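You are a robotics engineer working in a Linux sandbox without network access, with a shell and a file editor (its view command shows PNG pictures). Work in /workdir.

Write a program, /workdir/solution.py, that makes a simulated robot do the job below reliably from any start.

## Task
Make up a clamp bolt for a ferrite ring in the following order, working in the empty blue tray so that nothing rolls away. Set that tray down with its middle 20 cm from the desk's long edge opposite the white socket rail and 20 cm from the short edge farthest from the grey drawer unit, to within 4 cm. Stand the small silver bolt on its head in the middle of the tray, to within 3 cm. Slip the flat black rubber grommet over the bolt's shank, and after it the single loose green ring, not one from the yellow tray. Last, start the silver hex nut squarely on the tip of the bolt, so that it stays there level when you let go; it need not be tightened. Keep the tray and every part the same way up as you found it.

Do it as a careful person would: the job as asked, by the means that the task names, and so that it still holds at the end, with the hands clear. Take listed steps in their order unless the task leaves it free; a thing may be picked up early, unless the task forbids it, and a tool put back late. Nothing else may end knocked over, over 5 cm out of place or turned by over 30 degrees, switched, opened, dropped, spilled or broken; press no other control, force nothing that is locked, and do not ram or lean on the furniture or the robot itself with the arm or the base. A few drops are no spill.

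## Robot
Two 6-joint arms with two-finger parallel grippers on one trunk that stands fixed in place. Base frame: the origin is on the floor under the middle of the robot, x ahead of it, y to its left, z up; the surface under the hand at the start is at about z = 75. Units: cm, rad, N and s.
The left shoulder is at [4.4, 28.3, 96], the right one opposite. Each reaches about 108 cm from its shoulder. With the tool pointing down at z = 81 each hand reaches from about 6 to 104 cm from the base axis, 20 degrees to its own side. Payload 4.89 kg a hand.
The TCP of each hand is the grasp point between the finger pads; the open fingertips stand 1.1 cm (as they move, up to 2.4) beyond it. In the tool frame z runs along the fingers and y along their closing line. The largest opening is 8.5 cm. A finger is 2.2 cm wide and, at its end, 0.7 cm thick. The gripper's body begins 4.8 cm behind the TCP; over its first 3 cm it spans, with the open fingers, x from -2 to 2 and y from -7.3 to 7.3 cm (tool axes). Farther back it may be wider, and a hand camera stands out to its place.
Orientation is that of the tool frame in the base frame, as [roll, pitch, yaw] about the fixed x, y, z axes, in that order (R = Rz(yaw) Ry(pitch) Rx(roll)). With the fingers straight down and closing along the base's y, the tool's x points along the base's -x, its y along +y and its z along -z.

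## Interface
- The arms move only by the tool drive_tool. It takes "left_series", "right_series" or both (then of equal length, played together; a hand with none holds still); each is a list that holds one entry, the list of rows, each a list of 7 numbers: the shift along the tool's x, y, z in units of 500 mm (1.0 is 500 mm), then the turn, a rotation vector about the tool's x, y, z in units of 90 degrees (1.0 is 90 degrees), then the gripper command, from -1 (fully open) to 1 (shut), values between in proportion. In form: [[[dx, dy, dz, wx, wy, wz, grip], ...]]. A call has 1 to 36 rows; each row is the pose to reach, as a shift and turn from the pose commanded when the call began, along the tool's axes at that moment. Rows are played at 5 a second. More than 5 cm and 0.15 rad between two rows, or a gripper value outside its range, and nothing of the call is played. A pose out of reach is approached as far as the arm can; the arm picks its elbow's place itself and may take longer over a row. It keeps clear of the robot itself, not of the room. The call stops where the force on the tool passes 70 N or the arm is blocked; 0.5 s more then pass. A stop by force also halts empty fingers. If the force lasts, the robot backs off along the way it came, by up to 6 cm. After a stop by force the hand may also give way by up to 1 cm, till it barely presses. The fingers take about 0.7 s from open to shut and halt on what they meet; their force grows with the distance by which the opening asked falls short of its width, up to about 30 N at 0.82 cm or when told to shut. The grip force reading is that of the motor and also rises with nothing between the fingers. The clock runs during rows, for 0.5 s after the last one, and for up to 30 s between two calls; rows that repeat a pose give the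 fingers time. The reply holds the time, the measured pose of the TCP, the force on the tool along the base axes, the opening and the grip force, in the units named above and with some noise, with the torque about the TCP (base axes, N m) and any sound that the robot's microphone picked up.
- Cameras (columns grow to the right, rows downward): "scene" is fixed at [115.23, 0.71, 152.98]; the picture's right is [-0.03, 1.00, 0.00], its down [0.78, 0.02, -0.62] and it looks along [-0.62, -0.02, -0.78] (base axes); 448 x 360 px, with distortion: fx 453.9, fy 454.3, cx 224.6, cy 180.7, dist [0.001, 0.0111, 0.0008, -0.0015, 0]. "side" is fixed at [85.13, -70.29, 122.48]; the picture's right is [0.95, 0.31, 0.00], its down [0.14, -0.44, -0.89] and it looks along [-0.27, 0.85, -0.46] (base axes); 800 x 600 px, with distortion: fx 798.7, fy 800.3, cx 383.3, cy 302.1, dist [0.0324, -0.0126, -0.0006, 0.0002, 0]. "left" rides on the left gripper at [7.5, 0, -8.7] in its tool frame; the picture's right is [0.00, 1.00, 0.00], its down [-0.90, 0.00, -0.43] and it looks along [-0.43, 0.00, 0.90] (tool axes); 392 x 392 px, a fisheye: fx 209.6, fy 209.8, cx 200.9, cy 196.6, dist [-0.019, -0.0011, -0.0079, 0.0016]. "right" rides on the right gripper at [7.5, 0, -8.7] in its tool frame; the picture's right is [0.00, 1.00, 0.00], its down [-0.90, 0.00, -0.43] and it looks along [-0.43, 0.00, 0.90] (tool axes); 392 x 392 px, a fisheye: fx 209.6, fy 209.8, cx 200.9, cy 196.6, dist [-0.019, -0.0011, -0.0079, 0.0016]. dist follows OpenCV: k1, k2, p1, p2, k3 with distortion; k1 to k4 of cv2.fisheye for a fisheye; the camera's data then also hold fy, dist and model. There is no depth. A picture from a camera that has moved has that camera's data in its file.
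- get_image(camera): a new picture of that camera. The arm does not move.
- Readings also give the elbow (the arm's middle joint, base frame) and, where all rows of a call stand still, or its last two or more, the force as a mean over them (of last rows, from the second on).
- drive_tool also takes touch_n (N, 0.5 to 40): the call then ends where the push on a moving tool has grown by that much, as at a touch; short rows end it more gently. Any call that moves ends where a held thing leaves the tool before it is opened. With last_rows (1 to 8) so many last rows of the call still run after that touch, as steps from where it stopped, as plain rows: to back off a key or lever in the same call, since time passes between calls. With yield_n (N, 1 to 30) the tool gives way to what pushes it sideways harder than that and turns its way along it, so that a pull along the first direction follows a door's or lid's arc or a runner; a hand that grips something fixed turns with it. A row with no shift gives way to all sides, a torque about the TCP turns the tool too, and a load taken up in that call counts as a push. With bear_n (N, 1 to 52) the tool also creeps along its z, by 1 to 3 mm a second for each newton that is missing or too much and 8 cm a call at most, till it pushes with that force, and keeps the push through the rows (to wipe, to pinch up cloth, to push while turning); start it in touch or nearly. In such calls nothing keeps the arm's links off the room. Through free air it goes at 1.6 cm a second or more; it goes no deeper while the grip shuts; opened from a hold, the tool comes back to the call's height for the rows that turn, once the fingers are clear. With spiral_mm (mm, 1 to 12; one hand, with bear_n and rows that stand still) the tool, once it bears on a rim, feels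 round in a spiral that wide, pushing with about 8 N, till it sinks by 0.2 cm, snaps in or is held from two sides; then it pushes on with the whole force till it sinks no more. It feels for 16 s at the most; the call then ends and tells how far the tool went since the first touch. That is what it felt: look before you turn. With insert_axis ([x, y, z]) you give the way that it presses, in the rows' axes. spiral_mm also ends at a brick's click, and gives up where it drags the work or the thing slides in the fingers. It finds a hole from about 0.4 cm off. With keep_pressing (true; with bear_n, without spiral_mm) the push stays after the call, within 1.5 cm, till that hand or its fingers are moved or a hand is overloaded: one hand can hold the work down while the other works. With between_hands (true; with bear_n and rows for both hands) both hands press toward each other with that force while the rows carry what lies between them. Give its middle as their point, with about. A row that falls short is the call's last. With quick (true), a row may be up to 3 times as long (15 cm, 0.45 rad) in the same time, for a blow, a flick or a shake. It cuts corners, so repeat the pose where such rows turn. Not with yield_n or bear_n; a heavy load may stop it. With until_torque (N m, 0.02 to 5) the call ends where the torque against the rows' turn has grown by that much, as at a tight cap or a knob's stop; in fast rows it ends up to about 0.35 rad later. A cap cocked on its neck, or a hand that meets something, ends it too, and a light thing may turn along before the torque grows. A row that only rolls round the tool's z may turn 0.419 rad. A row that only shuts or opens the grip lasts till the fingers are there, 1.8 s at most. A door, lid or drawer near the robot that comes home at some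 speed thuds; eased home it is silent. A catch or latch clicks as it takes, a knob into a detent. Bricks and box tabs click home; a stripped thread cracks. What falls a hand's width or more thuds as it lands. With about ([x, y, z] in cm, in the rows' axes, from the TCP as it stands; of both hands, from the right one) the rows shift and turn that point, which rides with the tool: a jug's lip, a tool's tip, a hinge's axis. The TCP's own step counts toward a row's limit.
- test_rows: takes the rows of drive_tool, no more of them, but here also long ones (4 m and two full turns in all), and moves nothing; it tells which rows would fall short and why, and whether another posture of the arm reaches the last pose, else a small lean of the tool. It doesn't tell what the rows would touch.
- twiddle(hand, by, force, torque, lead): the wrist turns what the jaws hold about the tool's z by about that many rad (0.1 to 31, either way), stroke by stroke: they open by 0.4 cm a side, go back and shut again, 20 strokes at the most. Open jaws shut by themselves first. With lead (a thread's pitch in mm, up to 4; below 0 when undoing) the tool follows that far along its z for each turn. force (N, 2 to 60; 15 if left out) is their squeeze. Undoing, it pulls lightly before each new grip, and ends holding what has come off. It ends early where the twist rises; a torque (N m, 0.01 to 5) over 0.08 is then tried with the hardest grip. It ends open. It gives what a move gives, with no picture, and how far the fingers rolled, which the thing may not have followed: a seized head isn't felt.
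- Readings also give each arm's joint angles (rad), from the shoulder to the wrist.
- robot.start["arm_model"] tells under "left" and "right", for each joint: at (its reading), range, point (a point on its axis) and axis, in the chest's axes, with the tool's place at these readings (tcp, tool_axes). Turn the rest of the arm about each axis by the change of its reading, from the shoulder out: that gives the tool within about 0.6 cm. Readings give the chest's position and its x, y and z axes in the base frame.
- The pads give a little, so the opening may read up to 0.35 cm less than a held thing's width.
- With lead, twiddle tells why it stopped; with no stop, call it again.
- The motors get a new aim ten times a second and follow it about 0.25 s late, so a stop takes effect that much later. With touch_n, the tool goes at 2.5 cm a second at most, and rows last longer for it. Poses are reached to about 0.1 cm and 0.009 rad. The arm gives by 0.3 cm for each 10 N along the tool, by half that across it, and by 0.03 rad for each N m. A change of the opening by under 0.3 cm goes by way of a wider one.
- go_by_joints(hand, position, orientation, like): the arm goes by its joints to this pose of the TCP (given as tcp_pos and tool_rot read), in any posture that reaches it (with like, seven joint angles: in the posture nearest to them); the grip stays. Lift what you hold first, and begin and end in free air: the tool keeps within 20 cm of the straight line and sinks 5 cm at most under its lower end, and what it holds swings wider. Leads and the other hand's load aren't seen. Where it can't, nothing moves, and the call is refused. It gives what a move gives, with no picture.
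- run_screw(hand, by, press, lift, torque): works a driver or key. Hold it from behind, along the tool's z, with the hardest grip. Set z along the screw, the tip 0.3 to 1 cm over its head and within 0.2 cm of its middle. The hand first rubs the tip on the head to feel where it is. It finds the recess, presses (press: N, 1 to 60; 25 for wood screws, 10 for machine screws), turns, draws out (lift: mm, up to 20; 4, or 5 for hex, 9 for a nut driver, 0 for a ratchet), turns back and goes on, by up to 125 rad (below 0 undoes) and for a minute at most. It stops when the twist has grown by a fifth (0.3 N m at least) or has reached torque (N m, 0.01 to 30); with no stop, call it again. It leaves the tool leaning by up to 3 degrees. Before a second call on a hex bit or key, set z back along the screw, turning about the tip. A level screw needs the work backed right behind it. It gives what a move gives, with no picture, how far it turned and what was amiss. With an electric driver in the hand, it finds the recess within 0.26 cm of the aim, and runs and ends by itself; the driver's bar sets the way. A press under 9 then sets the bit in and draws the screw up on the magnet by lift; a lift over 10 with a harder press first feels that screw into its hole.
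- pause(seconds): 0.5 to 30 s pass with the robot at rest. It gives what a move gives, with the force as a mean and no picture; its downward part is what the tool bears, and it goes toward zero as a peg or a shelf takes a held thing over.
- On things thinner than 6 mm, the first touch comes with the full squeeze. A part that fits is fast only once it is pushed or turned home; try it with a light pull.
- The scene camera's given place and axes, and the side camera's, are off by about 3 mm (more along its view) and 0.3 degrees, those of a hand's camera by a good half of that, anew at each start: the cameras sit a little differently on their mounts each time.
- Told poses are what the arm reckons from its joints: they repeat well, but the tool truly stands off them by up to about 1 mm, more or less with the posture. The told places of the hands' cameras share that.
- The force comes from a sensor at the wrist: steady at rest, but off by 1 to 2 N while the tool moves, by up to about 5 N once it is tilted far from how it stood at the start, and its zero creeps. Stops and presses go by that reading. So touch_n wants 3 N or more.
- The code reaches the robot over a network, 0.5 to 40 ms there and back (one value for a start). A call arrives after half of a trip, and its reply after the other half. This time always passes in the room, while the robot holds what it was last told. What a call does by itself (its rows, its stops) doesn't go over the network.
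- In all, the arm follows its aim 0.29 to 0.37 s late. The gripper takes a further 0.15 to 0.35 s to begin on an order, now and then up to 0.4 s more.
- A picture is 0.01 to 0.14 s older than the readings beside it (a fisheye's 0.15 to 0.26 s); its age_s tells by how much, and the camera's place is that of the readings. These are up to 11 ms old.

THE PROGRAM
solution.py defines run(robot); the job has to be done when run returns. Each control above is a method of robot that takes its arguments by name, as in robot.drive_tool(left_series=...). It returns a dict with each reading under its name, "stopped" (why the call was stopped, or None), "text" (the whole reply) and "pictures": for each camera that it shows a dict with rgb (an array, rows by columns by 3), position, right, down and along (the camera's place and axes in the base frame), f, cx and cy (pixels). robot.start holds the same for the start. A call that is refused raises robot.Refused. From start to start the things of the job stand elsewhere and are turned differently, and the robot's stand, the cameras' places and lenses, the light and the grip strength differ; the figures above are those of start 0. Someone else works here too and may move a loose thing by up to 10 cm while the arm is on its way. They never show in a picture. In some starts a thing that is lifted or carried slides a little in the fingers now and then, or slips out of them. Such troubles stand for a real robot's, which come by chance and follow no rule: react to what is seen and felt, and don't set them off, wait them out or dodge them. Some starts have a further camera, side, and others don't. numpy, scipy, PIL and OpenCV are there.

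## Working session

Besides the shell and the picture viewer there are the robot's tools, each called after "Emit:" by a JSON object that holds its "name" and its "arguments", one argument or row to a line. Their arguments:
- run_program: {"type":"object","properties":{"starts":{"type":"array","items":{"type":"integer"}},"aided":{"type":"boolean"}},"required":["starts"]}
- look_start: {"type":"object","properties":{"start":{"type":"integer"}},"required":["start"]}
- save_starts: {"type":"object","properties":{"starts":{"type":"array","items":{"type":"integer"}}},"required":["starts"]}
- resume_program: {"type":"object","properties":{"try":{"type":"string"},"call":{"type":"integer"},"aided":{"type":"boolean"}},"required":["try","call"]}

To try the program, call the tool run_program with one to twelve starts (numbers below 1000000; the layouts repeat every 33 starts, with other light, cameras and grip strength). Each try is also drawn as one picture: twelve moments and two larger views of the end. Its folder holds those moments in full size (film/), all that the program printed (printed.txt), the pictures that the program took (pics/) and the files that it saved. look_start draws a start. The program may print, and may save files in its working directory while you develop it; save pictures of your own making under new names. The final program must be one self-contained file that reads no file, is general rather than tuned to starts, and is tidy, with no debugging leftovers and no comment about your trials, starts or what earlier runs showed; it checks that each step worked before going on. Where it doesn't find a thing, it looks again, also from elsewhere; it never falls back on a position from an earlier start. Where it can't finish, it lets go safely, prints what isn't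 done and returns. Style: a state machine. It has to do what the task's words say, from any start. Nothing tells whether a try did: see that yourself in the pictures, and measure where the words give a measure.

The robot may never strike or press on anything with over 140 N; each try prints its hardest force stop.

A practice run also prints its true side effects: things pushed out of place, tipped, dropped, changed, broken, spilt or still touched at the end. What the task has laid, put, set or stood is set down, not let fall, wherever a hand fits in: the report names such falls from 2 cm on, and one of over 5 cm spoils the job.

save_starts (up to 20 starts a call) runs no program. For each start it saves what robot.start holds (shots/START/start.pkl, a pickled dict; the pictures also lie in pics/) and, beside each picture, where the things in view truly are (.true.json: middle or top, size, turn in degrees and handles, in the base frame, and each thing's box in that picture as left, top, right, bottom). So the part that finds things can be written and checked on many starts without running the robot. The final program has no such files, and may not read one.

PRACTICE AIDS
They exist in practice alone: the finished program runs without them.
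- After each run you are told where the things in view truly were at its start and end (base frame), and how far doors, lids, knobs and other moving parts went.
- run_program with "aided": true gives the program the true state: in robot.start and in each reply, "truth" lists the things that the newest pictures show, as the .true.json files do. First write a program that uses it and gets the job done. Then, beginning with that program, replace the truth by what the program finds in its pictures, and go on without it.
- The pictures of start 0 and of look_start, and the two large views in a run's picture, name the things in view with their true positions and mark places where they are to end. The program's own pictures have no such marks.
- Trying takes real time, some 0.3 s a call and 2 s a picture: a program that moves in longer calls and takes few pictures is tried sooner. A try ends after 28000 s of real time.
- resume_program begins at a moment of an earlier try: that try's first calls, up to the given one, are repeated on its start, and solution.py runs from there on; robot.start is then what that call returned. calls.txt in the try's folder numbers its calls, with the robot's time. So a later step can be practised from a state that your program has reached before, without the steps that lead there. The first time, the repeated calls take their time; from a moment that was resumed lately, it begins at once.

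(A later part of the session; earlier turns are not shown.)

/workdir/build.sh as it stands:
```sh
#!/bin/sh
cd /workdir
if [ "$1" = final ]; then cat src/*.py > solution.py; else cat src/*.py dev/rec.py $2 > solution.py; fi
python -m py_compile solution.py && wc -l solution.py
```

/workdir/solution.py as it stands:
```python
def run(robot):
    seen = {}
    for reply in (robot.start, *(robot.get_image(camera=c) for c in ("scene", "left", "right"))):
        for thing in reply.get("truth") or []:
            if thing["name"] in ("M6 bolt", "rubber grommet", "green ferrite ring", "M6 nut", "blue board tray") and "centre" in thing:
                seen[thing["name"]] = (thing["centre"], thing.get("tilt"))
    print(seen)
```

Emit:
{"name": "resume_program", "arguments": {
  "try": "062_start705",
  "call": 330,
  "aided": true
}}

```text
start 705: the program ran to its end; ended at 870 s after 3 calls; force stops 0; side effects: none; picture: runs/066_start705/film.png
truly, at the start (base frame, cm): blue board tray middle [70.9, 21.4, 76.1], turned 161.0 degrees; desk top top [113.1, 21.2, 75.0], turned -135.0 degrees; M6 bolt middle [81.0, 9.1, 76.0], turned -59.0 degrees; blue board tray top [70.9, 21.4, 75.2], turned 161.0 degrees; rubber grommet middle [89.7, -11.5, 75.2], turned -88.0 degrees; green ferrite ring middle [75.3, 8.1, 75.5], turned 139.0 degrees; M6 nut middle [75.6, -20.4, 75.2], turned 137.0 degrees; green plug middle [76.5, -35.4, 75.3], turned -98.0 degrees; brass spacer middle [81.3, -4.9, 75.5], turned -135.0 degrees; transformer wire middle [78.5, -39.5, 75.3]; transformer wire middle [78.8, -39.5, 75.3]; driver dust cap middle [81.2, -37.3, 75.8], turned -43.0 degrees; driver board middle [83.8, -35.0, 76.0], turned 47.0 degrees;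 gate transformer board middle [76.8, -44.4, 76.4], turned 40.0 degrees; 4A gate lead plug middle [88.0, -31.8, 75.3], turned -155.0 degrees; blue plug middle [76.2, -48.8, 76.0], turned -131.0 degrees
truly, at the end (base frame, cm): blue board tray middle [57.1, -7.6, 76.1], turned 141.0 degrees; desk top top [113.1, 21.2, 75.0], turned -135.0 degrees; M6 bolt middle [56.9, -7.5, 76.2], turned -81.0 degrees; blue board tray top [57.1, -7.6, 75.2], turned 141.0 degrees; rubber grommet middle [56.9, -7.5, 75.9], turned -96.0 degrees; green ferrite ring middle [57.0, -7.5, 76.6], turned 99.0 degrees; M6 nut middle [56.9, -7.5, 77.5], turned -100.0 degrees; brass spacer middle [81.3, -4.9, 75.5], turned -135.0 degrees; green plug middle [76.5, -35.4, 75.3], turned -98.0 degrees; supply lead plug middle [90.9, 3.1, 75.3], turned -135.0 degrees; driver board middle [83.8, -35.0, 76.0], turned 47.0 degrees; driver dust cap middle [81.2, -37.3, 75.8], turned -43.0 degrees; transformer wire middle [78.5, -39.5, 75.3]; transformer wire middle [78.8, -39.5, 75.3]; driver power lead middle [92.9, -23.3, 75.2]; number 4 gate lead middle [92.8, -23.5, 75.2]
truly, parts that move: pulse rate knob turns from 0 (shut) to 270 (open) degrees: 0 at the start, 0 to 0 on the way, 0 at the end; pulse width knob turns from 0 (shut) to 270 (open) degrees: 0 at the start, 0 to 0 on the way, 0 at the end; bench supply voltage knob turns from 0 (shut) to 270 (open) degrees: 0 at the start, 0 to 0 on the way, 0 at the end; bench supply current limit knob turns from 0 (shut) to 270 (open) degrees: 135 at the start, 135 to 135 on the way, 135 at the end; kit tester function knob turns from 0 (shut) to 270 (open) degrees: 0 at the start, 0 to 0 on the way, 0 at the end; bench supply power button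 slides from 0 (shut) to 2 (open) mm: -0 at the start, -0 to -0 on the way, -0 at the end; yellow-ringed fibre plug's bayonet sleeve turns from 90 (shut) to 0 (open) degrees: 0 at the start, 0 to 0 on the way, 0 at the end
{'blue board tray': ([57.1, -7.6, 76.1], 0), 'M6 bolt': ([56.9, -7.5, 76.2], 0), 'rubber grommet': ([56.9, -7.5, 75.9], 0), 'green ferrite ring': ([57.0, -7.5, 76.6], 0), 'M6 nut': ([56.9, -7.5, 77.5], 0)}
```

```bash
cd /workdir; ./build.sh final; cmp solution.py /tmp/solution_062.py && cmp solution.py runs/062_start716/solution.py && echo "final = the version tried in run 062"; grep -n "#" solution.py | cut -c1-150; grep -nE "truth|open\(|pickle|_print" solution.py; cat runs/062_start7*/printed.txt | sort | uniq -c
```

```text
1489 solution.py
final = the version tried in run 062
21:TRAY_GOAL = np.array([20.0, 20.0])  # from the desk's corner away from the rail and the drawers
29:FINGER_THICK = 1.3  # at the height of the tray's rim
30:HOVER = 3.4  # this far above the ground the fingers clear the tray's rim and the stack
31:CLEAR_Z = DESK_Z + 8.0  # with the TCP this high the open fingers clear the equipment within reach
32:LAST_RESORT = 100.0  # the cost of a pose that an arm barely reaches
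33:TILT_LIMITS = -0.95, 0.5  # how far a hand can lean with its fingertips on the ground
41:    radius: float  # half its width
46:    dull: bool = False  # its faces can't be told from each other, or from those of the part's other pieces
72:    "fallen grommet": tuple(Prism(4, 0.25, 0.0, 0.8 - rise, 0.8 + rise, (-half, half), dull=True)  # on its edge
78:# How each is handled: (width between the pads, height of the fingertips above its foot, height of carrying).
88:# The turns of the hand, in degrees, at which a part is gripped one after the other to centre it.
90:# The finished stack from the bottom up, with the height of each foot above the tray's floor.
92:LEAST_GAIN = 0.18  # a part is on the stack if it explains this share of what the stack without it leaves unexplained
232:    colour: str  # None if it can't be told
233:    weight: float  # 1 for a clear spot with nothing around it
281:    z: float = DESK_Z  # the level that it stands on
282:    yaw: float = 0.0  # where a corner of its hexagon points, or the length of a fallen part
283:    match: float = 0.0  # the share of the picture's detail that its shape explains
392:    weights = detail**0.6 if lead.fallen else 1.0  # or else a long part is matched to one end of itself
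396:    if lead.kind == "fallen bolt" and not swing:  # a glaring head suits any yaw, so the shank is sought all around it
444:        return brassy > 0.025 and green < 1.02 * red < 1.5 * green or top.min() > 0.8  # glare makes brass white
445:    if part.fallen:  # it mirrors what is around it
601:        filled = cv2.drawContours(mask, outlines, -1, 1, cv2.FILLED) > 0  # glare and shade inside have no hue
679:        self.load = None  # the opening on the thing that is held
680:        self.bias = np.zeros(3)  # how far off its camera is told to be, in the tool frame
714:        excess = max((stretch - 0.97) / 0.02, (roll - 2.8) / 0.12)  # 1 at the very end of the reach or of the roll
832:    along: float = 0.0  # how far the fingers stand off the thing's middle, along the heading
833:    turns: tuple = (0.0,)  # the hand grips once at each of these turns from the heading
871:    if part.kind == "nut":  # flats first; a nut that is gripped askew turns itself square
890:    offset: np.ndarray  # the middle of its foot, in the tool frame
891:    turn: float = 0.0  # its yaw from the hand's heading
911:ASIDE = [(way * x, 0.0) for way in (-1, 1) for x in (3.7, 3.9, 4.1, 4.3)]  # places in the tray beside the stack
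918:    TRIES = 20  # of each state
919:    SCANS = 15  # of the whole desk
923:        self.arm = None  # the one at work
927:        self.tray = None  # while it stands at its goal
930:        self.whereabouts = {}  # where each kind of part was last seen or left
931:        self.dead_ends = {kind: [] for kind in SEATS}  # where each was looked for in vain
933:        self.fitter = None  # the arm that builds the stack
934:        self.axis = None  # the bolt's place
936:        self.misses = []  # poses in which something didn't work
937:        self.mishaps = []  # places where something may have been dropped or knocked over
968:    # Places
1011:    # Looking
1019:                ray = pose.axes @ ray  # the hand draws back along it if it would be too low
1039:        if loose:  # the rim's sharp edge would pass for the side of a part
1050:        return spots, obstacles[~self.in_tray(obstacles, -2.5)]  # the tray's shadow is no obstacle
1172:    # Handling
1178:        if self.in_tray(part.xy, -2.0) and not self.in_tray(part.xy, 2.0):  # the fingers may have to follow a wall
1298:    # States
1417:        across = gaps == gaps.max()  # the tray's axis along which there is more room behind the part
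1447:        if count == 4:  # the nut hides the bolt, which is where it was last seen unless the ring has moved too
1452:        if count:  # the camera overrules the fingers only where the two clearly differ
      1 ADD_GROMMET: the fingers closed on 0.84 cm, not on the grommet
      1 ADD_GROMMET: the grommet is no longer where it was
      1 ADD_GROMMET: the load slipped out of the fingers
      1 ADD_RING: the ring did not come down onto its seat
      2 SET_TRAY: the load slipped out of the fingers
      1 SET_TRAY: the tray is no longer where it was
      2 STAND_BOLT: the fingers did not get down beside the bolt
      1 STAND_BOLT: the fingers did not get down beside the fallen bolt
      1 STAND_BOLT: the load slipped out of the fingers
      4 START_NUT: the load slipped out of the fingers
      1 START_NUT: the nut is no longer where it was
```

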